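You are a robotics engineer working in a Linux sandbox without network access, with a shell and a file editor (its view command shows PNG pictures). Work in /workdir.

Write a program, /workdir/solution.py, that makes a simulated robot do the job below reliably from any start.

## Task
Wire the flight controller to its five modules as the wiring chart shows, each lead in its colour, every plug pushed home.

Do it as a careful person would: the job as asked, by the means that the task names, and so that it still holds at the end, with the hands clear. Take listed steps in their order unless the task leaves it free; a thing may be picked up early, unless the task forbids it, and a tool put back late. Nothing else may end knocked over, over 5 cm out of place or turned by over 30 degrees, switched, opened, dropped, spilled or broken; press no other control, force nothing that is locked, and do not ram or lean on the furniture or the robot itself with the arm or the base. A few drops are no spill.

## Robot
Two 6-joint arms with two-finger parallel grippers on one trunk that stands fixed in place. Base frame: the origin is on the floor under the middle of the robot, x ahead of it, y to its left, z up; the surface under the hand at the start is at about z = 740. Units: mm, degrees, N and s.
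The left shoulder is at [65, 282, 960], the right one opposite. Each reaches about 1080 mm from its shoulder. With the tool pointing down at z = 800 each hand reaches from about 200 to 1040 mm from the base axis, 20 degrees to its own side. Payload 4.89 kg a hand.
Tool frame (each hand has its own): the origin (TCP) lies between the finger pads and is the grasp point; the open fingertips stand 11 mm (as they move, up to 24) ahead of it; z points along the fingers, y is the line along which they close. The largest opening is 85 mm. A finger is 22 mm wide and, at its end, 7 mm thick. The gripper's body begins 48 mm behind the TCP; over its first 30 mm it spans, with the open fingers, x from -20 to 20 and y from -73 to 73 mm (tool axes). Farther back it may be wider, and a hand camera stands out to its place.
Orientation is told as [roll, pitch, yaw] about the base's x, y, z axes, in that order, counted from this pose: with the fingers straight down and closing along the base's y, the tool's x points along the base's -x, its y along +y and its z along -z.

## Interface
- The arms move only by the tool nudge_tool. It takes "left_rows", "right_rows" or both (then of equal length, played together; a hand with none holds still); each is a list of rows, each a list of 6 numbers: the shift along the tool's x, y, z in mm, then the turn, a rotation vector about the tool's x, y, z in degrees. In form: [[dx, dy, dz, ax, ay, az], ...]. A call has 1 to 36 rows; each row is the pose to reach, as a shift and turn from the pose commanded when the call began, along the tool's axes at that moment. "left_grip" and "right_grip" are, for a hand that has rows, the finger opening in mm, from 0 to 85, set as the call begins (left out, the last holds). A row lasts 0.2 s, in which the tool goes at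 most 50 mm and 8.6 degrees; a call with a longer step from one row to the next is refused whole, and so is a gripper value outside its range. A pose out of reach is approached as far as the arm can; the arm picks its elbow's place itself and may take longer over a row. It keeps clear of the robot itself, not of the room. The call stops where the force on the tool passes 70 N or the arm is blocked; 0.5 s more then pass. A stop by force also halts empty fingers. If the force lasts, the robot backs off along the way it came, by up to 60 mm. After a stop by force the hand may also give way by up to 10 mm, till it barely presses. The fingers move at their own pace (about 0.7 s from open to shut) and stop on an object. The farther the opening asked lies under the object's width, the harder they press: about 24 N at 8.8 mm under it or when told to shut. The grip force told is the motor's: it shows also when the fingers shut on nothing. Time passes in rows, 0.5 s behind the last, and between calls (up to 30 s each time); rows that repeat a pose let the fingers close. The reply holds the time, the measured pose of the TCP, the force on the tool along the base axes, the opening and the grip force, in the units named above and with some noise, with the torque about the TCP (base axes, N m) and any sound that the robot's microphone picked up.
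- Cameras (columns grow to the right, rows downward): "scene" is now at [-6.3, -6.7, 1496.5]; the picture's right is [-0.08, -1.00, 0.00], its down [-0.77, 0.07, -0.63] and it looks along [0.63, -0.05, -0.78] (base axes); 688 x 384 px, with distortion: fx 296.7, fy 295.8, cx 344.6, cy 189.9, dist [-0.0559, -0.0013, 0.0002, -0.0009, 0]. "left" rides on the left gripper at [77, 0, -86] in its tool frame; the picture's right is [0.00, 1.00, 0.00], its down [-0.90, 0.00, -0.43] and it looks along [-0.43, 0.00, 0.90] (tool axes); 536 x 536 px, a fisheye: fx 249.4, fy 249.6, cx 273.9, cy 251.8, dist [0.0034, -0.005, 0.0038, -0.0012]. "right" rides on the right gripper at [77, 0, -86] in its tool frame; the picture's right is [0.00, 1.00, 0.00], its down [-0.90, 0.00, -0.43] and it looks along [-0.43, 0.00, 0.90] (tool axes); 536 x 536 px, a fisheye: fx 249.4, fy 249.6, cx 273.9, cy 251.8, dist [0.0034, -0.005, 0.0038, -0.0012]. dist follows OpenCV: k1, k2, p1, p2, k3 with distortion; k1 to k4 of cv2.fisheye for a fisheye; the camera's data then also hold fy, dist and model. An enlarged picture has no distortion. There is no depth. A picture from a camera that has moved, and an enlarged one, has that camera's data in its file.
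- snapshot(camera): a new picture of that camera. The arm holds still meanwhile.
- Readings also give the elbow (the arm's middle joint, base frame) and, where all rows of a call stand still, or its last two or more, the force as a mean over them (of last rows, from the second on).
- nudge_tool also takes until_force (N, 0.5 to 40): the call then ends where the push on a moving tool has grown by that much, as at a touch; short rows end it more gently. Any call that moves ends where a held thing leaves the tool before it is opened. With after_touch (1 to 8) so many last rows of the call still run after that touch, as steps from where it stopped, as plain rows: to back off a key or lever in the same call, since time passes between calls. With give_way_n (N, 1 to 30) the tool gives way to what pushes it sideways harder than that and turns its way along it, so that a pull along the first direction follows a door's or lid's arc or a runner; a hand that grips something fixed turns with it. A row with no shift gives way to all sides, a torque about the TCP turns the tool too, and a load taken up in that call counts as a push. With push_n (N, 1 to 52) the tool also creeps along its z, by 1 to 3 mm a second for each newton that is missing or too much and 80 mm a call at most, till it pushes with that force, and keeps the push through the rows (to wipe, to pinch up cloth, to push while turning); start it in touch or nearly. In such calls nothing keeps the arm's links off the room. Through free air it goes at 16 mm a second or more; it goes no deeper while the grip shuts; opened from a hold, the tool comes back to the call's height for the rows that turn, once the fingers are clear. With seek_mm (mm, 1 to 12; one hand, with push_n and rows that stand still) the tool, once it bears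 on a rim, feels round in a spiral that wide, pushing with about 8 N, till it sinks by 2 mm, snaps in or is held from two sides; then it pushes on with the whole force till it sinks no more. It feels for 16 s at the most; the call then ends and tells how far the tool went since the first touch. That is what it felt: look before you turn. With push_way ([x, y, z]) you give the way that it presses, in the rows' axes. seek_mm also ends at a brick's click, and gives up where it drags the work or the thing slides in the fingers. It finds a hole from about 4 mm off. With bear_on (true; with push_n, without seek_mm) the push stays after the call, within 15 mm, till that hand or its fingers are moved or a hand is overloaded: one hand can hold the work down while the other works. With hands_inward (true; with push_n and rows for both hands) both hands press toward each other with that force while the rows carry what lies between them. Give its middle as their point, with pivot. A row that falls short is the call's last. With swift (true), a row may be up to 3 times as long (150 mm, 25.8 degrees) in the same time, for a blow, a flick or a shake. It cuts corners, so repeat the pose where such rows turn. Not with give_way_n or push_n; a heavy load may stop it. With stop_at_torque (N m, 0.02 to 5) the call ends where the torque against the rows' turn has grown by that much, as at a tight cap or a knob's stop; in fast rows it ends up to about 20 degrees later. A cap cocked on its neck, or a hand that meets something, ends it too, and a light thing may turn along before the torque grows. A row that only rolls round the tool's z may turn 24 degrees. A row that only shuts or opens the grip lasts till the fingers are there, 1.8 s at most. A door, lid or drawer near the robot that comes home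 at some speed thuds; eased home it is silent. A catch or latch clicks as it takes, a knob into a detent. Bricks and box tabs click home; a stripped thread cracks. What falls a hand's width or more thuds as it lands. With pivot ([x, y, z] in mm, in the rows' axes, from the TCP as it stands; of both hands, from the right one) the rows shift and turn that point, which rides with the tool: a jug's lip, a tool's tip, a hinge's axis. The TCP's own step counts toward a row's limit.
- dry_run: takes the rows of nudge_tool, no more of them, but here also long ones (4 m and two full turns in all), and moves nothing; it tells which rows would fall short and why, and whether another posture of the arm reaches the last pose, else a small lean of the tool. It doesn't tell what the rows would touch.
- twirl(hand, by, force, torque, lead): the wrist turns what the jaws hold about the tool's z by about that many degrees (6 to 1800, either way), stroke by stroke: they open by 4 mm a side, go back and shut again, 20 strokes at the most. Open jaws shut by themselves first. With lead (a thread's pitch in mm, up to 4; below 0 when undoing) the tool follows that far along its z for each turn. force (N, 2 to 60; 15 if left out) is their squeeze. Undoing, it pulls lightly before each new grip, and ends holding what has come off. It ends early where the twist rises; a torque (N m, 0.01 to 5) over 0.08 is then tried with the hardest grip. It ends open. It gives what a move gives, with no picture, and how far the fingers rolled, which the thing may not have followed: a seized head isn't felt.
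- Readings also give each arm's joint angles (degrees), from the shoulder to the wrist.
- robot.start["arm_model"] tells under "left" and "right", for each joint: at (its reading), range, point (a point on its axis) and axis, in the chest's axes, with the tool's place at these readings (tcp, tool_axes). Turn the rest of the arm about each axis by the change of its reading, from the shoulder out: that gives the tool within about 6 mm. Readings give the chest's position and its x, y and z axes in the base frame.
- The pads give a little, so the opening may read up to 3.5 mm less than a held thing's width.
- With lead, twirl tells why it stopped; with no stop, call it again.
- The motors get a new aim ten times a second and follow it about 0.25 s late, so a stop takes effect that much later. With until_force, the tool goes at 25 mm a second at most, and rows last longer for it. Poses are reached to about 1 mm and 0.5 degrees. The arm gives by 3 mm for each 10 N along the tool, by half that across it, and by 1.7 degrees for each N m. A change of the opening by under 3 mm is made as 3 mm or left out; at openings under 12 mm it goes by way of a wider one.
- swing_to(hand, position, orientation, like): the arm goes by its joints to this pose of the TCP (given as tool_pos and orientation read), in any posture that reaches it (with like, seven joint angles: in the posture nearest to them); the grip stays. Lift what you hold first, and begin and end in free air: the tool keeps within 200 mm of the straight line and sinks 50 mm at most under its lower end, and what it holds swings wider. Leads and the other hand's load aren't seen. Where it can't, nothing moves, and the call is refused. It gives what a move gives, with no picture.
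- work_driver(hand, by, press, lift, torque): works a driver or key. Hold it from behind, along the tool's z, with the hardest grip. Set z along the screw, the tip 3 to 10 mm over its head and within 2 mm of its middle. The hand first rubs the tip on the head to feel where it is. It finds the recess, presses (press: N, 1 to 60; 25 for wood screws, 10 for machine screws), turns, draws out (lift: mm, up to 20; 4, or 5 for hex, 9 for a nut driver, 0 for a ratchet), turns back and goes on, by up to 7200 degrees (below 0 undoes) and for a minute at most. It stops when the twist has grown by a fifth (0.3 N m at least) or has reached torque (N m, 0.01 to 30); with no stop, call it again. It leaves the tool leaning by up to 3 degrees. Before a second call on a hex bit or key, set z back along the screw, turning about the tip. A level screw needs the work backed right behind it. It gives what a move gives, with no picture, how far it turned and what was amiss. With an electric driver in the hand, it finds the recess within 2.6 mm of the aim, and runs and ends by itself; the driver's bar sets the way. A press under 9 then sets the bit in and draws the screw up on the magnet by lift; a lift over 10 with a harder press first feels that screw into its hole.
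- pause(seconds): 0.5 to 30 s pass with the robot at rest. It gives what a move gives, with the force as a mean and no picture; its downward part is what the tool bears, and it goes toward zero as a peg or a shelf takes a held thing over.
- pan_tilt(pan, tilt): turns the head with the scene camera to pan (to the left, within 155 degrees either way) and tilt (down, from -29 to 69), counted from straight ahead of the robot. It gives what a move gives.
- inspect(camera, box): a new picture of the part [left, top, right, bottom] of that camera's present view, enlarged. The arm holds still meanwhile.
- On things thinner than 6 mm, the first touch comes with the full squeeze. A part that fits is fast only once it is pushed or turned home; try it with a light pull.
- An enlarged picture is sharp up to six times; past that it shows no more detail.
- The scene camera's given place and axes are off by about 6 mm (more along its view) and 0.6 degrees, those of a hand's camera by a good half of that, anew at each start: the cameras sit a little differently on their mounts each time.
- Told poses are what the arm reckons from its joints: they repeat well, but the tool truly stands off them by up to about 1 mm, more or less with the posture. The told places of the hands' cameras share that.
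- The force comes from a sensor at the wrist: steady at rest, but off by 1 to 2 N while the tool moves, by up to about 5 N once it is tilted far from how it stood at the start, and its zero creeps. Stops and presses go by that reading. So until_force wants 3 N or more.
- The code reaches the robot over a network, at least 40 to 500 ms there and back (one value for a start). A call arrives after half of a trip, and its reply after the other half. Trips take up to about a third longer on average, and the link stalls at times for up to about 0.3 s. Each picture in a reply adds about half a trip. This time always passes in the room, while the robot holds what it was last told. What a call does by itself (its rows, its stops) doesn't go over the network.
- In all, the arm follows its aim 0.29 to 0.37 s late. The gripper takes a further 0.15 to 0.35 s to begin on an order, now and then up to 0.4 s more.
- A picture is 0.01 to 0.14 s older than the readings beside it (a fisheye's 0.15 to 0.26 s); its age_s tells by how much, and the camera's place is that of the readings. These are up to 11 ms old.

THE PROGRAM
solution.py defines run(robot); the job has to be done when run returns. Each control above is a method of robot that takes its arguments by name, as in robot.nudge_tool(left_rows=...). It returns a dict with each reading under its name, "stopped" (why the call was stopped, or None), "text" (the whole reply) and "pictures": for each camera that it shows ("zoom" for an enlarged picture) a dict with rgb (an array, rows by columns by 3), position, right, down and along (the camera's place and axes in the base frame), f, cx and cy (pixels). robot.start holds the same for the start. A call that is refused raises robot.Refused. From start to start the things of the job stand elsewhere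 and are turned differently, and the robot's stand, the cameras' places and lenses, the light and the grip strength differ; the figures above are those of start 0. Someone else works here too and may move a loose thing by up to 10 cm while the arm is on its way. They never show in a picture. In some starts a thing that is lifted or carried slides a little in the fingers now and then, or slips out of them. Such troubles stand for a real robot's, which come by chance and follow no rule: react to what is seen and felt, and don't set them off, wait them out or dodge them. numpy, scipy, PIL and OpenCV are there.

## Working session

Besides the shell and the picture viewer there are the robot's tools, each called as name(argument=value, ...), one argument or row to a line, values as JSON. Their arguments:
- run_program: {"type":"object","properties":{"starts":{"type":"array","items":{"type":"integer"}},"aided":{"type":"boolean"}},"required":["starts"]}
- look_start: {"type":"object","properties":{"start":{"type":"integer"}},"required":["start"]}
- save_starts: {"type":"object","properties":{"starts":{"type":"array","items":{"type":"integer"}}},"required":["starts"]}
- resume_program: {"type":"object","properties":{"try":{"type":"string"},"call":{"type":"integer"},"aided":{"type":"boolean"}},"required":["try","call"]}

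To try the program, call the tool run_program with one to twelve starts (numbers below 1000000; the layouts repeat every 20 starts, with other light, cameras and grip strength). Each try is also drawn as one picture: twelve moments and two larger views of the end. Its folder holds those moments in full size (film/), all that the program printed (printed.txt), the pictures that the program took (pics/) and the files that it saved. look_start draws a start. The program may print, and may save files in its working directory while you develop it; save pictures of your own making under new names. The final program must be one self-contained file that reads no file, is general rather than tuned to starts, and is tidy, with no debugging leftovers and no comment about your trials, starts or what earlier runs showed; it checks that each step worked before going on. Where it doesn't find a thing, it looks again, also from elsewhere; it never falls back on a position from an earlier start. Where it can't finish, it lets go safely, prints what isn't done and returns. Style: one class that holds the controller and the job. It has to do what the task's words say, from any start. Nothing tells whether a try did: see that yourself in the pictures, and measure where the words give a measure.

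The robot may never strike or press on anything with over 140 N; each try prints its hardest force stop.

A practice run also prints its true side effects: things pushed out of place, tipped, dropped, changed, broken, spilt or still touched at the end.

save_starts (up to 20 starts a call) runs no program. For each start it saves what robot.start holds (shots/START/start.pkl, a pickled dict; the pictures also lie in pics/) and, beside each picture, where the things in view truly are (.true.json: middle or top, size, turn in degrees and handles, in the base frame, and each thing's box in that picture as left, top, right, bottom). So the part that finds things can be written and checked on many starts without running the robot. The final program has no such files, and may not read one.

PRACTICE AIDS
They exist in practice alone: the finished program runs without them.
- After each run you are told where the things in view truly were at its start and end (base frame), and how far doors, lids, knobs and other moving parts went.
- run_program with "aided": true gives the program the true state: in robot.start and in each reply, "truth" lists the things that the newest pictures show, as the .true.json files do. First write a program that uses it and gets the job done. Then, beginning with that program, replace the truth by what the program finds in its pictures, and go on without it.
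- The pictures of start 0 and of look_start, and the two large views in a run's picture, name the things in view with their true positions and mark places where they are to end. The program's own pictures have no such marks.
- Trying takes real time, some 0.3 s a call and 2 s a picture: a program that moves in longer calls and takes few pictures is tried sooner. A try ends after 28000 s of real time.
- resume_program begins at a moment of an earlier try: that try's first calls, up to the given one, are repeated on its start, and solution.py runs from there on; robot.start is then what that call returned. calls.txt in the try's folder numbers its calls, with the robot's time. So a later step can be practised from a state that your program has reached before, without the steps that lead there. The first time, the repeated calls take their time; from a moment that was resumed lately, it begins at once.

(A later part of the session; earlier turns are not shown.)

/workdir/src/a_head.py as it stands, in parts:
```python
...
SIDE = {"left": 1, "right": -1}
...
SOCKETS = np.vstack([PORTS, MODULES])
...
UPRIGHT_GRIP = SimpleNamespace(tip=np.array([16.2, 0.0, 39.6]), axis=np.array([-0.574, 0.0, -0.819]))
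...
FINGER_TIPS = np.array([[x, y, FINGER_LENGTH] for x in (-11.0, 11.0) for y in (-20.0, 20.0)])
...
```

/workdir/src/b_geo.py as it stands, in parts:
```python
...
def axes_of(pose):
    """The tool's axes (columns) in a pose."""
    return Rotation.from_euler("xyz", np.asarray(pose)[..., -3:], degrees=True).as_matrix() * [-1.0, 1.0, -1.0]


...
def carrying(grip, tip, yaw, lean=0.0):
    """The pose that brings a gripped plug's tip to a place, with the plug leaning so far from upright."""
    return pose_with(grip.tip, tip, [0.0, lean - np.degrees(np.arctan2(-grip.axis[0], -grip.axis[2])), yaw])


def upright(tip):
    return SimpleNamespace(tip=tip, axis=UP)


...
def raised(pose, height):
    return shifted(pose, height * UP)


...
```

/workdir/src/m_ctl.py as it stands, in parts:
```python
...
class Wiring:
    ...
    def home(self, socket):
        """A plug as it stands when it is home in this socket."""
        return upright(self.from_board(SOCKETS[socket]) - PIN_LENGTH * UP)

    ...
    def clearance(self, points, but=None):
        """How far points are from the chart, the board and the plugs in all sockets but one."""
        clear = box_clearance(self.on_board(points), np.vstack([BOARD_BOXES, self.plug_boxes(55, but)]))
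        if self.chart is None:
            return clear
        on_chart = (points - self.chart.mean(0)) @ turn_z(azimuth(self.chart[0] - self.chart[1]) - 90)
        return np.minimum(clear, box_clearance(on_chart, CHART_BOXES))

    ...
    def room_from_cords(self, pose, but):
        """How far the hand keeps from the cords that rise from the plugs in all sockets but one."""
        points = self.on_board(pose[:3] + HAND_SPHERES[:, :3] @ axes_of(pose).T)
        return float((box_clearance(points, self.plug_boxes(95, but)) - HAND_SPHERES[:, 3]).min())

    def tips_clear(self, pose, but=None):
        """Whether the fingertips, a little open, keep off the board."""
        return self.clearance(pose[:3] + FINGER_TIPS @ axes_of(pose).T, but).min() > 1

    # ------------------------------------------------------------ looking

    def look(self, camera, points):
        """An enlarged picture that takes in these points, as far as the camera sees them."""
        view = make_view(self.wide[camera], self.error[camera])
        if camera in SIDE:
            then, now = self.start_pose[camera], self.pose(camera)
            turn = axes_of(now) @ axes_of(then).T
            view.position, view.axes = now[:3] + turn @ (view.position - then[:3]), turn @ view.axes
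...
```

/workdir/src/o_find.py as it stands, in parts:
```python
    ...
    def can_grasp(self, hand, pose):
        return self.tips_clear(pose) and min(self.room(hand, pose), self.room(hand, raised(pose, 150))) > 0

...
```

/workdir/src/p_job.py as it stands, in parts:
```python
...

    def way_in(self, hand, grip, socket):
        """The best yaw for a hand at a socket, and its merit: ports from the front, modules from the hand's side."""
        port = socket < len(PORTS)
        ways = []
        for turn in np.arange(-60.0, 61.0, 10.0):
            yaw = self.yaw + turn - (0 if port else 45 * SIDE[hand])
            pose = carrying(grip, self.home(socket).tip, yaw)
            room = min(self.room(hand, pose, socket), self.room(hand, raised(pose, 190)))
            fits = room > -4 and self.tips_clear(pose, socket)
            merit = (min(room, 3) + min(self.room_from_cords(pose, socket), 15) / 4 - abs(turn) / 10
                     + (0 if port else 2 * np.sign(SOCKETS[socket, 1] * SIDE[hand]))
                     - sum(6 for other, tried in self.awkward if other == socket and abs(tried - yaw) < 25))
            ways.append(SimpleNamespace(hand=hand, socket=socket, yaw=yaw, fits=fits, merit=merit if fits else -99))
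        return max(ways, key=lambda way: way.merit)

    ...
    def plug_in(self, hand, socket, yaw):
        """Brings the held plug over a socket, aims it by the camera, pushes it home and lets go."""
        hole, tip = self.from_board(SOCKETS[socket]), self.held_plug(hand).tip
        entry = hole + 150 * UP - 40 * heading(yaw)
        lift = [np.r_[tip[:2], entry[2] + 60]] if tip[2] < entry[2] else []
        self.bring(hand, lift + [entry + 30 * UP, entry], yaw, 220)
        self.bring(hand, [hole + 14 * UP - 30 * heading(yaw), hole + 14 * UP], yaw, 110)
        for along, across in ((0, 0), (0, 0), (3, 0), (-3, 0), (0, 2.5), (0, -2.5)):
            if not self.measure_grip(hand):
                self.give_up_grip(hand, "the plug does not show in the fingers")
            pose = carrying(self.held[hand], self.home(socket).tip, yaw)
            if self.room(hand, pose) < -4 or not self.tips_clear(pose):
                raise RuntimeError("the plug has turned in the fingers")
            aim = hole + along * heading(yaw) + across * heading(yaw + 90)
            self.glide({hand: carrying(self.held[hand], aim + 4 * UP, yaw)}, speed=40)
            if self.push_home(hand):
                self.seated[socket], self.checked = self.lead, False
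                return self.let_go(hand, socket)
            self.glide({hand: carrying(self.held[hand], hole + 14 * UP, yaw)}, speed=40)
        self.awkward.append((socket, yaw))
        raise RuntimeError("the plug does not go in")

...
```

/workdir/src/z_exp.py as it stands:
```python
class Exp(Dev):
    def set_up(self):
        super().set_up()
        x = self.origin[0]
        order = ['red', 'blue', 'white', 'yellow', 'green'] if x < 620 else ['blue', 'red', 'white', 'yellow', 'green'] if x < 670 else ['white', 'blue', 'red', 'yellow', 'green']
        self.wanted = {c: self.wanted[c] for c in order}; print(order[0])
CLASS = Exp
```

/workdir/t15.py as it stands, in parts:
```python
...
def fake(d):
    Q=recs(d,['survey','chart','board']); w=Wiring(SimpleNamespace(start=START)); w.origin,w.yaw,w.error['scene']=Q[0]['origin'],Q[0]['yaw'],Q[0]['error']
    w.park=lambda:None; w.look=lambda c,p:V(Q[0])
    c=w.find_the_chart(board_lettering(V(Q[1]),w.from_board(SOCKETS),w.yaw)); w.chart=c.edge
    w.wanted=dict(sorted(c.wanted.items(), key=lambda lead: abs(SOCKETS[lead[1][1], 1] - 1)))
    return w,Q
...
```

```bash
cd /workdir && python3 - <<'E'
s=open('src/m_ctl.py').read()
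a=s.index('    def tips_clear('); b=s.index('    # ------------------------------------------------------------ looking')
s=s[:a]+s[b:]
open('src/m_ctl.py','w').write(s)
s=open('src/b_geo.py').read()
s=s.replace('''def upright(tip):''','''def finger_tips(pose):
    return pose[:3] + FINGER_TIPS @ axes_of(pose).T


def upright(tip):''')
open('src/b_geo.py','w').write(s)
s=open('src/o_find.py').read()
s=s.replace("return self.tips_clear(pose) and min(self.room(hand, pose), self.room(hand, raised(pose, 150))) > 0","return min(self.clearance(finger_tips(pose)).min() - 1, self.room(hand, pose),\n                   self.room(hand, raised(pose, 150))) > 0")
open('src/o_find.py','w').write(s)
s=open('src/p_job.py').read()
s=s.replace('''    def way_in(self''','''    def room_at(self, hand, grip, socket, yaw):
        """The room that a hand has when it pushes its plug home; far below 0 if the fingertips would get there first."""
        pose = carrying(grip, self.home(socket).tip, yaw)
        if finger_tips(pose)[:, 2].min() < self.origin[2] + 1:
            return -100.0
        return min(self.room(hand, pose, socket), self.room(hand, raised(pose, 190))) + 4

    def way_in(self''')
a=s.index("            yaw = self.yaw + turn - (0 if port"); b=s.index("        return max(ways, key")
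s=s[:a]+'''            yaw = self.yaw + turn - (0 if port else 60 * SIDE[hand])
            room = self.room_at(hand, grip, socket, yaw)
            cords = self.room_from_cords(carrying(grip, self.home(socket).tip, yaw), socket)
            merit = (min(room, 9) + min(cords, 15) / 4 - abs(turn) / 10
                     + (0 if port else 2 * np.sign(SOCKETS[socket, 1] * SIDE[hand]))
                     - sum(6 for other, tried in self.awkward if other == socket and abs(tried - yaw) < 25))
            ways.append(SimpleNamespace(hand=hand, socket=socket, yaw=yaw, merit=merit if room > 0 else -np.inf))
'''+s[b:]
s=s.replace("merit=merit if room > 0 else -np.inf","fits=room > 0,\n                                        merit=merit if room > 0 else -99")
s=s.replace('''            pose = carrying(self.held[hand], self.home(socket).tip, yaw)
            if self.room(hand, pose) < -4 or not self.tips_clear(pose):
''','''            if self.room_at(hand, self.held[hand], socket, yaw) <= 0:
''')
open('src/p_job.py','w').write(s)
E
cat > t19.py <<'E'
exec(open('t15.py').read().split('def one')[0])
w,Q=fake('014_start21'); 
for order in (['red','blue','white','yellow','green'],['blue','red','white'],['white','blue','red']):
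  w.seated={}
  for c in order:
    print(c,[(s,h[0],round(x.yaw),round(float(x.merit),1)) for s in w.wanted[c] for h in SIDE for x in [w.way_in(h,UPRIGHT_GRIP,s)]])
    for s in w.wanted[c]: w.seated[s]=c
E
python3 t19.py; ./build.sh src/x_dev.py src/y_dev.py src/z_exp.py
```

```text
red [(0, 'l', 0, 12.8), (0, 'r', 0, 12.8), (7, 'l', -60, 12.8), (7, 'r', 60, 12.8)]
blue [(3, 'l', 0, 12.8), (3, 'r', 0, 12.8), (6, 'l', -70, 12.5), (6, 'r', 60, 3.7)]
white [(4, 'l', 10, 9.6), (4, 'r', 10, 9.6), (8, 'l', -50, 2.8), (8, 'r', 60, 14.8)]
yellow [(1, 'l', 10, 9.6), (1, 'r', 10, 9.6), (5, 'l', -60, 14.8), (5, 'r', 10, 5.8)]
green [(2, 'l', 0, 9.2), (2, 'r', 0, 9.2), (9, 'l', -10, 5.8), (9, 'r', 60, 14.8)]
blue [(3, 'l', 0, 12.8), (3, 'r', 0, 12.8), (6, 'l', -60, 14.8), (6, 'r', 60, 10.8)]
red [(0, 'l', 0, 12.8), (0, 'r', 0, 12.8), (7, 'l', -30, 5.9), (7, 'r', 60, 8.8)]
white [(4, 'l', 10, 9.6), (4, 'r', 10, 9.6), (8, 'l', -50, 2.8), (8, 'r', 60, 14.8)]
white [(4, 'l', 0, 12.8), (4, 'r', 0, 12.8), (8, 'l', -60, 10.8), (8, 'r', 60, 14.8)]
blue [(3, 'l', -10, 9.6), (3, 'r', -10, 9.6), (6, 'l', -60, 14.8), (6, 'r', 50, 9.5)]
red [(0, 'l', 0, 12.8), (0, 'r', 0, 12.8), (7, 'l', -30, 5.9), (7, 'r', 60, 5.7)]
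```

run_program(
  starts=[76,71,60,69,67,63],
)

```text
start 76: the program ran to its end; ended at 770 s after 313 calls; force stops 0; side effects: none; picture: runs/016_start76/film.png
truly, at the start (base frame, mm): red lead middle [476.0, -304.0, 743.0]; red plug middle [483.0, -193.0, 746.0], turned -15.0 degrees; red plug middle [526.0, -204.0, 746.0], turned -15.0 degrees; yellow lead middle [715.0, 452.0, 743.0]; yellow plug middle [687.0, 343.0, 746.0], turned -3.0 degrees; yellow plug middle [731.0, 341.0, 746.0], turned -3.0 degrees; green lead middle [506.0, 400.0, 743.0]; green plug middle [510.0, 289.0, 746.0], turned 13.0 degrees; green plug middle [552.0, 299.0, 746.0], turned 13.0 degrees; blue lead middle [714.0, -290.0, 743.0]; blue plug middle [684.0, -182.0, 746.0], turned 4.0 degrees; blue plug middle [728.0, -179.0, 746.0], turned 4.0 degrees; white lead middle [782.0, 330.0, 743.0]; white plug middle [806.0, 220.0, 746.0], turned 27.0 degrees; white plug middle [845.0, 240.0, 746.0], turned 27.0 degrees
truly, at the end (base frame, mm): red lead middle [673.0, 111.0, 818.0]; red plug middle [674.0, 50.0, 787.0], turned 83.0 degrees; red plug middle [596.0, 122.0, 787.0], turned 176.0 degrees; yellow lead middle [665.0, 130.0, 824.0]; yellow plug middle [674.0, 194.0, 787.0], turned 143.0 degrees; yellow plug middle [596.0, 86.0, 787.0], turned 55.0 degrees; green lead middle [647.0, 1.0, 854.0]; green plug middle [596.0, 50.0, 787.0], turned -157.0 degrees; green plug middle [674.0, -94.0, 787.0], turned 110.0 degrees; blue lead middle [665.0, 39.0, 816.0]; blue plug middle [596.0, 14.0, 787.0], turned 22.0 degrees; blue plug middle [674.0, 122.0, 787.0], turned 104.0 degrees; white lead middle [658.0, 25.0, 829.0]; white plug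 middle [596.0, -22.0, 787.0], turned -156.0 degrees; white plug middle [674.0, -22.0, 787.0], turned 103.0 degrees
red
All five leads are plugged in.
769

start 71: the program ran to its end; ended at 833 s after 342 calls; force stops 0; side effects: none; picture: runs/016_start71/film.png
truly, at the start (base frame, mm): red lead middle [464.0, -419.0, 743.0]; red plug middle [464.0, -307.0, 746.0], turned -11.0 degrees; red plug middle [508.0, -316.0, 746.0], turned -11.0 degrees; yellow lead middle [715.0, 259.0, 743.0]; yellow plug middle [671.0, 156.0, 746.0], turned -12.0 degrees; yellow plug middle [714.0, 147.0, 746.0], turned -12.0 degrees; green lead middle [465.0, 206.0, 743.0]; green plug middle [455.0, 95.0, 746.0], turned 6.0 degrees; green plug middle [498.0, 99.0, 746.0], turned 6.0 degrees; blue lead middle [742.0, -428.0, 743.0]; blue plug middle [735.0, -316.0, 746.0], turned -8.0 degrees; blue plug middle [779.0, -322.0, 746.0], turned -8.0 degrees; white lead middle [770.0, 142.0, 743.0]; white plug middle [773.0, 30.0, 746.0], turned 13.0 degrees; white plug middle [816.0, 40.0, 746.0], turned 13.0 degrees
truly, at the end (base frame, mm): red lead middle [672.0, -40.0, 818.0]; red plug middle [674.0, -100.0, 787.0], turned 83.0 degrees; red plug middle [596.0, -28.0, 787.0], turned 174.0 degrees; yellow lead middle [655.0, -22.0, 884.0]; yellow plug middle [674.0, 44.0, 787.0], turned 117.0 degrees; yellow plug middle [596.0, -64.0, 787.0], turned 26.0 degrees; green lead middle [638.0, -159.0, 848.0]; green plug middle [596.0, -100.0, 787.0], turned -160.0 degrees; green plug middle [674.0, -244.0, 787.0], turned 112.0 degrees; blue lead middle [665.0, -111.0, 816.0]; blue plug middle [596.0, -136.0, 787.0], turned 23.0 degrees; blue plug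 middle [674.0, -28.0, 787.0], turned 105.0 degrees; white lead middle [653.0, -172.0, 892.0]; white plug middle [674.0, -172.0, 787.0], turned 116.0 degrees; white plug middle [596.0, -172.0, 787.0], turned -157.0 degrees
red
yellow lead in work: a plug sits too askew in the fingers
All five leads are plugged in.
832

start 60: the program ran to its end; ended at 738 s after 315 calls; force stops 0; side effects: none; picture: runs/016_start60/film.png
truly, at the start (base frame, mm): red lead middle [445.0, -399.0, 743.0]; red plug middle [475.0, -291.0, 746.0], turned -27.0 degrees; red plug middle [514.0, -311.0, 746.0], turned -27.0 degrees; yellow lead middle [700.0, 336.0, 743.0]; yellow plug middle [660.0, 231.0, 746.0], turned -10.0 degrees; yellow plug middle [704.0, 224.0, 746.0], turned -10.0 degrees; green lead middle [547.0, 286.0, 743.0]; green plug middle [523.0, 176.0, 746.0], turned -1.0 degrees; green plug middle [567.0, 176.0, 746.0], turned -1.0 degrees; blue lead middle [804.0, -372.0, 743.0]; blue plug middle [757.0, -270.0, 746.0], turned 14.0 degrees; blue plug middle [800.0, -260.0, 746.0], turned 14.0 degrees; white lead middle [778.0, 322.0, 743.0]; white plug middle [780.0, 210.0, 746.0], turned 12.0 degrees; white plug middle [823.0, 220.0, 746.0], turned 12.0 degrees; wiring chart middle [978.0, -46.0, 873.0], turned -95.0 degrees
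truly, at the end (base frame, mm): red lead middle [674.0, 10.0, 818.0]; red plug middle [674.0, -50.0, 787.0], turned 82.0 degrees; red plug middle [596.0, 22.0, 787.0], turned 175.0 degrees; yellow lead middle [665.0, 37.0, 827.0]; yellow plug middle [674.0, 94.0, 787.0], turned 142.0 degrees; yellow plug middle [596.0, -14.0, 787.0], turned 61.0 degrees; green lead middle [648.0, -95.0, 850.0]; green plug middle [596.0, -50.0, 787.0], turned -157.0 degrees; green plug middle [674.0, -194.0, 787.0], turned 111.0 degrees; blue lead middle [665.0, -60.0, 816.0]; blue plug middle [596.0, -86.0, 787.0], turned 23.0 degrees; blue plug middle [674.0, 22.0, 787.0], turned 104.0 degrees; white lead middle [650.0, -69.0, 850.0]; white plug middle [596.0, -122.0, 787.0], turned -156.0 degrees; white plug middle [674.0, -122.0, 787.0], turned 109.0 degrees
red
All five leads are plugged in.
738

start 69: the program ran to its end; ended at 882 s after 335 calls; force stops 0; side effects: none; picture: runs/016_start69/film.png
truly, at the start (base frame, mm): red lead middle [556.0, -214.0, 743.0]; red plug middle [533.0, -105.0, 746.0], turned 0.0 degrees; red plug middle [577.0, -104.0, 746.0], turned 0.0 degrees; yellow lead middle [788.0, 486.0, 743.0]; yellow plug middle [727.0, 392.0, 746.0], turned -22.0 degrees; yellow plug middle [767.0, 376.0, 746.0], turned -22.0 degrees; green lead middle [579.0, 393.0, 743.0]; green plug middle [540.0, 288.0, 746.0], turned -9.0 degrees; green plug middle [584.0, 281.0, 746.0], turned -9.0 degrees; blue lead middle [727.0, -249.0, 743.0]; blue plug middle [770.0, -146.0, 746.0], turned -34.0 degrees; blue plug middle [807.0, -171.0, 746.0], turned -34.0 degrees; white lead middle [880.0, 460.0, 743.0]; white plug middle [855.0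, 351.0, 746.0], turned -2.0 degrees; white plug middle [899.0, 350.0, 746.0], turned -2.0 degrees
truly, at the end (base frame, mm): red lead middle [720.0, 153.0, 827.0]; red plug middle [724.0, 99.0, 788.0], turned 93.0 degrees; red plug middle [646.0, 172.0, 787.0], turned 175.0 degrees; yellow lead middle [718.0, 187.0, 828.0]; yellow plug middle [724.0, 244.0, 787.0], turned 143.0 degrees; yellow plug middle [646.0, 136.0, 787.0], turned 59.0 degrees; green lead middle [697.0, 55.0, 843.0]; green plug middle [646.0, 100.0, 787.0], turned -157.0 degrees; green plug middle [724.0, -44.0, 787.0], turned 110.0 degrees; blue lead middle [719.0, 85.0, 807.0]; blue plug middle [646.0, 64.0, 787.0], turned 21.0 degrees; blue plug middle [724.0, 172.0, 787.0], turned 116.0 degrees; white lead middle [698.0, 83.0, 836.0]; white plug middle [645.0, 28.0, 788.0], turned -157.0 degrees; white plug middle [724.0, 28.0, 787.0], turned 111.0 degrees
blue
All five leads are plugged in.
881

start 67: the program ran to its end; ended at 824 s after 329 calls; force stops 0; side effects: none; picture: runs/016_start67/film.png
truly, at the start (base frame, mm): red lead middle [536.0, -363.0, 743.0]; red plug middle [549.0, -252.0, 746.0], turned -18.0 degrees; red plug middle [591.0, -266.0, 746.0], turned -18.0 degrees; yellow lead middle [806.0, 263.0, 743.0]; yellow plug middle [766.0, 158.0, 746.0], turned -9.0 degrees; yellow plug middle [810.0, 151.0, 746.0], turned -9.0 degrees; green lead middle [711.0, 276.0, 743.0]; green plug middle [639.0, 191.0, 746.0], turned -29.0 degrees; green plug middle [677.0, 170.0, 746.0], turned -29.0 degrees; blue lead middle [736.0, -428.0, 743.0]; blue plug middle [696.0, -324.0, 746.0], turned 10.0 degrees; blue plug middle [739.0,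 -317.0, 746.0], turned 10.0 degrees; white lead middle [883.0, 250.0, 743.0]; white plug middle [865.0, 140.0, 746.0], turned 2.0 degrees; white plug middle [909.0, 141.0, 746.0], turned 2.0 degrees
truly, at the end (base frame, mm): red lead middle [714.0, -115.0, 816.0]; red plug middle [696.0, -28.0, 787.0], turned 23.0 degrees; red plug middle [774.0, -100.0, 787.0], turned 145.0 degrees; yellow lead middle [761.0, -18.0, 821.0]; yellow plug middle [774.0, 44.0, 787.0], turned 143.0 degrees; yellow plug middle [696.0, -64.0, 787.0], turned 60.0 degrees; green lead middle [710.0, -167.0, 812.0]; green plug middle [696.0, -100.0, 787.0], turned -157.0 degrees; green plug middle [774.0, -244.0, 787.0], turned 110.0 degrees; blue lead middle [775.0, -112.0, 817.0]; blue plug middle [696.0, -136.0, 787.0], turned 23.0 degrees; blue plug middle [774.0, -28.0, 787.0], turned 115.0 degrees; white lead middle [745.0, -117.0, 812.0]; white plug middle [696.0, -172.0, 787.0], turned -157.0 degrees; white plug middle [774.0, -172.0, 787.0], turned 108.0 degrees
white
All five leads are plugged in.
824

start 63: the program ran to its end; ended at 781 s after 358 calls; force stops 0; side effects: none; picture: runs/016_start63/film.png
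truly, at the start (base frame, mm): red lead middle [657.0, -254.0, 744.0]; red plug middle [614.0, -149.0, 746.0], turned 12.0 degrees; red plug middle [658.0, -143.0, 746.0], turned 9.0 degrees; yellow lead middle [807.0, 429.0, 743.0]; yellow plug middle [766.0, 325.0, 746.0], turned -10.0 degrees; yellow plug middle [809.0, 317.0, 746.0], turned -10.0 degrees; green lead middle [684.0, 432.0, 743.0]; green plug middle [634.0, 332.0, 746.0], turned -15.0 degrees; green plug middle [677.0, 321.0, 746.0], turned -15.0 degrees; blue lead middle [711.0, -221.0, 744.0]; blue plug middle [738.0, -113.0, 746.0], turned -23.0 degrees; blue plug middle [779.0, -130.0, 746.0], turned -26.0 degrees; white lead middle [937.0, 397.0, 743.0]; white plug middle [933.0, 285.0, 746.0], turned 9.0 degrees; white plug middle [977.0, 292.0, 746.0], turned 9.0 degrees; wiring chart middle [1007.0, -20.0, 873.0], turned -80.0 degrees
truly, at the end (base frame, mm): red lead middle [714.0, 85.0, 817.0]; red plug middle [696.0, 172.0, 787.0], turned 23.0 degrees; red plug middle [774.0, 100.0, 787.0], turned 144.0 degrees; yellow lead middle [763.0, 181.0, 823.0]; yellow plug middle [774.0, 244.0, 787.0], turned 143.0 degrees; yellow plug middle [696.0, 136.0, 787.0], turned 59.0 degrees; green lead middle [711.0, 35.0, 813.0]; green plug middle [696.0, 100.0, 787.0], turned -157.0 degrees; green plug middle [774.0, -44.0, 787.0], turned 111.0 degrees; blue lead middle [768.0, 89.0, 814.0]; blue plug middle [696.0, 64.0, 787.0], turned 23.0 degrees; blue plug middle [774.0, 172.0, 787.0], turned 114.0 degrees; white lead middle [746.0, 83.0, 812.0]; white plug middle [696.0, 28.0, 787.0], turned -156.0 degrees; white plug middle [774.0, 28.0, 787.0], turned 109.0 degrees
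white
All five leads are plugged in.
781
```

```bash
cd /workdir && ls && ls src runs | head -120 && cat build.sh && wc -l src/*.py
```

```text
base.py
build.sh
dev.py
e1.py
exp.py
exp008.py
helpers.py
hov.py
kin.py
log.txt
mkstate.py
pics
runs
sheet.py
shots
solution.py
src
start0
t1.py
t10.py
t11.py
t12.py
t13.py
t14.py
t15.py
t16.py
t17.py
t18.py
t19.py
t2.py
t3.py
t4.py
t5.py
t6.py
t7.py
t8.py
t9.py
tr.py
tri.py
v
runs:
002_start0
003_start0
004_start0
005_start0
006_start0
007_start0
008_start0
009_start0
010_start10
010_start11
010_start12
010_start14
010_start17
010_start4
011_start0
011_start17
011_start2
012_start0
013_start0
013_start12
013_start18
013_start4
014_start21
014_start23
014_start25
014_start27
014_start28
014_start31
014_start33
014_start34
015_start41
015_start43
015_start45
015_start48
015_start49
015_start56
016_start60
016_start63
016_start67
016_start69
016_start71
016_start76

src:
a_head.py
b_geo.py
c_board.py
c_chart.py
d_arm.py
e_plug.py
m_ctl.py
n_setup.py
o_find.py
p_job.py
q_run.py
w_main.py
x_dev.py
y_dev.py
y_truth.py
z_exp.py
#!/bin/sh
# build.sh [extra parts...]
cd /workdir; cat src/[a-w]_*.py "$@" > solution.py; python3 -c "import solution"
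   70 src/a_head.py
  139 src/b_geo.py
   74 src/c_board.py
   65 src/c_chart.py
   57 src/d_arm.py
  187 src/e_plug.py
  237 src/m_ctl.py
   65 src/n_setup.py
   92 src/o_find.py
  252 src/p_job.py
   70 src/q_run.py
    4 src/w_main.py
   24 src/x_dev.py
   39 src/y_dev.py
   54 src/y_truth.py
    7 src/z_exp.py
 1436 total
```

```bash
cd /workdir && cat src/a_head.py src/b_geo.py src/d_arm.py
```

```text
"""Wires the flight controller to its five modules as the chart shows.

One hand picks a lead up by a plug and lets it hang, the other hand takes the hanging plug, and each
hand then pushes its plug home, steered by its own camera.  Lengths are in mm, angles in degrees.
A pose is the six numbers x, y, z, roll, pitch, yaw.
"""
import itertools
from types import SimpleNamespace

import cv2
import numpy as np
from scipy.optimize import least_squares, linear_sum_assignment
from scipy.spatial.transform import Rotation

UP = np.array([0.0, 0.0, 1.0])
SIDE = {"left": 1, "right": -1}
OTHER = {"left": "right", "right": "left"}
TABLE_HEIGHT = 740.0

# The board's own frame: origin on the middle port, x to the back, y to the left, z up.
PORTS = np.array([[0.0, 72.0 - 36.0 * i, 0.0] for i in range(5)])
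MODULES = np.array([[78.0, 144.0 - 72.0 * i, 0.0] for i in range(5)])
SOCKETS = np.vstack([PORTS, MODULES])
SOCKET_HEIGHT = 35.0
SOCKET_RADIUS = 7.6
BOARD_GUESS = np.array([700.0, 0.0, TABLE_HEIGHT + SOCKET_HEIGHT])  # the middle of the search for it
BOARD_BOXES = np.array([
    [[-43, -191, -99], [159, 191, -28]],  # plate
    [[-31, -92, -99], [27, 92, 0]],       # controller
    [[50, -169, -99], [93, 169, 0]],      # modules
    [[97, -170, -99], [152, 170, 20]],    # their domes and housings
    [[120, -172, -99], [132, -116, 71]],  # antennas
], float)

# The chart's own plane, x to the right and y down: the middles of its boxes and the ends of its lower edge.
CHART_CELLS = np.array([[x, 46.0 * row] for x in (0.0, 270.0) for row in range(5)])
CHART_EDGE = np.array([[-75.0, 215.0], [345.0, 215.0]])
# The room that the leaning chart takes up, from the middle of its lower edge.
CHART_BOXES = np.array([[[45.0 * step - 8, -212, -99], [185, 212, 67 * (step + 1)]] for step in range(4)])

# A plug is told by its tip and by its axis, which runs from the tip to the cord.
PIN_LENGTH = 9.0
PLUG_WIDTH = 13.0
HOME_WITHIN = 1.7
HANG_DROP = 377.0   # from a plug that is held level down to the tip of the plug that hangs from it
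HANG_REACH = 93.0   # and how far behind the held tip it hangs

# The fingers hold a plug aslant, so that the camera sees it both on the table and over a socket.  On the table,
# each pitch has the fingers' lowest edge (its x in the tool's frame) so far from the plug's tip; the first is best.
TABLE_GRASPS = [(55.0, -11.0, 28.0), (35.0, -11.0, 31.0), (10.0, -11.0, 37.0), (-25.0, 11.0, 23.0)]
UPRIGHT_PITCH = -35.0
PAD_POINT = np.array([-1.0, 0.0, 15.0])
UPRIGHT_GRIP = SimpleNamespace(tip=np.array([16.2, 0.0, 39.6]), axis=np.array([-0.574, 0.0, -0.819]))
FINGER_LENGTH = 24.0
FINGER_TIPS = np.array([[x, y, FINGER_LENGTH] for x in (-11.0, 11.0) for y in (-20.0, 20.0)])
HAND_SPHERES = np.array([  # x, y, z and radius in the tool's frame
    [0, 13, 0, 12], [0, -13, 0, 12], [0, 24, -32, 16], [0, -24, -32, 16], [0, 30, -62, 24], [0, -30, -62, 24],
    [0, 0, -80, 38], [0, 0, -120, 45], [0, 0, -180, 48], [80, 0, -92, 25], [52, 0, -112, 24], [-50, 0, -100, 22],
], float)
ARM_RADIUS = 60.0

# The leads' colours as log(red / green) and log(blue / green).
COLOURS = {"red": (0.9, -0.03), "yellow": (0.15, -1.05), "green": (-0.72, -0.46), "blue": (-0.48, 0.5),
           "white": (-0.02, -0.02)}

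# Where to look for leads: camera, middle (x, y) and half size (x, y) in the board's frame; nearer looks come second.
SURVEYS = [[("scene", 45, 260, 305, 280), ("scene", 45, -260, 305, 280)],
           [("left", 150, 250, 200, 260), ("left", -120, 230, 180, 260),
            ("right", 150, -250, 200, 260), ("right", -120, -230, 180, 260)]]
PATIENCE = 12  # setbacks that one lead may have

# ---------------------------------------------------------------- geometry and cameras

def unit(v):
    v = np.asarray(v, float)
    return v / np.maximum(np.linalg.norm(v, axis=-1, keepdims=True), 1e-9)


def dot(a, b):
    return (a * b).sum(-1)


def heading(yaw):
    return np.array([np.cos(np.radians(yaw)), np.sin(np.radians(yaw)), 0.0])


def azimuth(v):
    return float(np.degrees(np.arctan2(v[1], v[0])))


def turn_z(yaw):
    return Rotation.from_euler("z", yaw, degrees=True).as_matrix()


def axes_of(pose):
    """The tool's axes (columns) in a pose."""
    return Rotation.from_euler("xyz", np.asarray(pose)[..., -3:], degrees=True).as_matrix() * [-1.0, 1.0, -1.0]


def pose_with(tool_point, place, angles):
    """The pose with these angles in which a point of the tool is at a place."""
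    return np.r_[place - axes_of(angles) @ tool_point, angles]


def carrying(grip, tip, yaw, lean=0.0):
    """The pose that brings a gripped plug's tip to a place, with the plug leaning so far from upright."""
    return pose_with(grip.tip, tip, [0.0, lean - np.degrees(np.arctan2(-grip.axis[0], -grip.axis[2])), yaw])


def finger_tips(pose):
    return pose[:3] + FINGER_TIPS @ axes_of(pose).T


def upright(tip):
    return SimpleNamespace(tip=tip, axis=UP)


def shifted(pose, shift):
    return pose + np.r_[shift, 0, 0, 0]


def raised(pose, height):
    return shifted(pose, height * UP)


def drawn_back(pose, length):
    return shifted(pose, -length * axes_of(pose)[:, 2])


def wound(pose, joints, side):
    """The pose with whole turns added to its yaw, so that it agrees with the first and the last joint."""
    turns = np.round((side * (joints[-1] - joints[0]) - pose[5]) / 360)
    return np.r_[pose[:5], pose[5] + 360 * turns]


def rows_to(start, poses):
    turns = Rotation.from_matrix(axes_of(start).T @ axes_of(poses)).as_rotvec(degrees=True)
    return np.c_[(poses[:, :3] - start[:3]) @ axes_of(start), turns]


def corners(centre, half):
    return centre + np.array(list(itertools.product((-1, 1), repeat=3))) * half


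def make_view(picture, error=np.zeros(6)):
    """A picture with its camera; error is the mount's shift and turn in the camera's own axes."""
    told = Rotation.from_matrix(np.c_[picture["right"], picture["down"], picture["along"]]).as_matrix()
    return SimpleNamespace(
        picture=picture, rgb=picture["rgb"], centre=np.array([picture["cx"], picture["cy"]]),
        focal=np.array([picture["f"], picture.get("fy", picture["f"])]),
        model=picture.get("model"), dist=picture.get("dist"),
        position=picture["position"] + told @ error[:3],
        axes=told @ Rotation.from_rotvec(error[3:], degrees=True).as_matrix())


def project(view, points):
    """Pixels of points; those outside the lens's field land far off the picture."""
    q = (np.asarray(points, float) - view.position) @ view.axes
    side = np.maximum(np.hypot(q[..., 0], q[..., 1]), 1e-9)
    angle = np.arctan2(side, q[..., 2])
    radius = angle if view.model == "fisheye" else np.tan(np.minimum(angle, 1.4))
    if view.model is not None:
        terms = view.dist if view.model == "fisheye" else view.dist[:2]
        radius = radius * (1 + sum(k * radius ** (2 * i + 2) for i, k in enumerate(terms)))
        radius = np.where(angle < 1.06, radius, 9.0)
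    return view.centre + view.focal * q[..., :2] * (radius / side)[..., None]


def rays(view, pixels):
    """Directions of pixels in an enlarged picture."""
    flat = (np.asarray(pixels, float) - view.centre) / view.focal
    return unit(np.concatenate([flat, np.ones_like(flat[..., :1])], -1) @ view.axes.T)


def on_level(view, pixels, height):
    way = rays(view, pixels)
    return view.position + way * ((height - view.position[2]) / way[..., 2:])


def in_picture(view, pixels, margin=2):
    size = np.array(view.rgb.shape[1::-1])
    return ((pixels >= margin) & (pixels <= size - 1 - margin)).all(-1)


def sample(image, pixels):
    """The image's values at pixels of any shape."""
    flat = np.asarray(pixels, np.float32).reshape(-1, 2)
    padded = np.resize(flat, (-(-len(flat) // 512), 512, 2))
    values = cv2.remap(image, padded, None, cv2.INTER_LINEAR, borderMode=cv2.BORDER_REPLICATE)
    return values.reshape(-1, *image.shape[2:])[:len(flat)].reshape(np.shape(pixels)[:-1] + image.shape[2:])


def plan_grid(centre, yaw, half_x, half_y, step):
    """Points of a level patch, laid out as the robot sees it: rows from the back, columns from the left."""
    x, y = np.meshgrid(np.arange(half_x, -half_x - 1e-6, -step), np.arange(half_y, -half_y - 1e-6, -step),
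                       indexing="ij")
    return centre + x[..., None] * heading(yaw) + y[..., None] * heading(yaw + 90)


def rectify(view, points):
    """What the picture shows at a grid of points, and where it shows anything."""
    pixels = project(view, points)
    image = view.rgb.astype(np.float32)
    middle = tuple(n // 2 for n in pixels.shape[:2])
    spacing = np.linalg.norm(pixels[middle] - pixels[middle[0] - 1, middle[1] - 1]) / np.sqrt(2)
    if 1.3 < spacing < 30:
        image = cv2.GaussianBlur(image, (0, 0), 0.4 * spacing)
    return sample(image, pixels), in_picture(view, pixels)


# ---------------------------------------------------------------- the arms

def arm_geometry(model, chest, side):
    """The lengths of a six-joint arm whose second to fourth axes are parallel."""
    point, axis = np.array(model["point"]), unit(model["axis"])

    def across(v, *normals):
        return float(np.linalg.norm(v - sum(n * (v @ n) for n in normals)))

    return SimpleNamespace(
        side=side, base=point[0] + chest, limits=np.array(model["range"])[[0, 1, 3, 4, 5, 6]],
        upper=across(point[3] - point[1], axis[1]), fore=across(point[4] - point[3], axis[1]),
        wrist=across(point[6] - point[4], axis[1], axis[6]), offset=(point[5] - point[0]) @ axis[1],
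        hand=abs((np.array(model["tcp"]) - point[5]) @ axis[6]))


def posture(arm, position, axes):
    """Elbow-up joints for tool poses, how many degrees they keep off their limits, and points along the arm."""
    z = axes[..., 2]
    wrist = position - arm.hand * z
    w = wrist - arm.base
    swing = np.arctan2(w[..., 1], w[..., 0]) - np.arcsin(np.clip(arm.offset / np.hypot(w[..., 0], w[..., 1]), -1, 1))
    out = np.stack([np.cos(swing), np.sin(swing), 0 * swing], -1)
    normal = np.cross(UP, out)
    link = unit(np.cross(z, normal))
    ahead, high = dot(w - arm.wrist * link, out), (w - arm.wrist * link)[..., 2]
    elbow = np.arccos(np.clip((ahead ** 2 + high ** 2 - arm.upper ** 2 - arm.fore ** 2)
                              / (2 * arm.upper * arm.fore), -1, 1))
    shoulder = np.arctan2(ahead, high) - np.arctan2(arm.fore * np.sin(elbow), arm.upper + arm.fore * np.cos(elbow))
    joints = np.degrees(np.stack([
        -arm.side * swing, shoulder, elbow, shoulder + elbow - np.arctan2(-link[..., 2], dot(link, out)),
        np.arccos(-arm.side * dot(z, normal)),
        arm.side * np.arctan2(dot(np.cross(link, axes[..., 0]), z), -dot(link, axes[..., 0]))], -1))
    spare = np.minimum(joints - arm.limits[:, 0], arm.limits[:, 1] - joints).min(-1)
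    spare = np.minimum(spare, np.minimum(joints[..., 2] - 12, 75 - np.abs(joints[..., 4] - 90)))
    bend = arm.base + arm.upper * (np.sin(shoulder)[..., None] * out + np.cos(shoulder)[..., None] * UP)
    end = arm.base + ahead[..., None] * out + high[..., None] * UP
    points = [bend + (end - bend) * share for share in np.linspace(0, 1, 6)] + [wrist - arm.wrist * link, wrist]
    return SimpleNamespace(joints=joints, spare=spare, points=np.stack(points, -2))


def eased(shares):
    return shares * shares * (3 - 2 * shares)


def bezier(points, shares):
    points = np.array(points, float)[:, None]
    while len(points) > 1:
        points = points[:-1] + (points[1:] - points[:-1]) * shares[:, None]
    return points[0]


def box_clearance(points, boxes):
    """Distances of points from the nearest of some boxes, each given by its lowest and highest corner."""
    outside = np.maximum(boxes[:, 0] - points[..., None, :], points[..., None, :] - boxes[:, 1])
    return np.linalg.norm(np.maximum(outside, 0), axis=-1).min(-1, initial=999.0)
```

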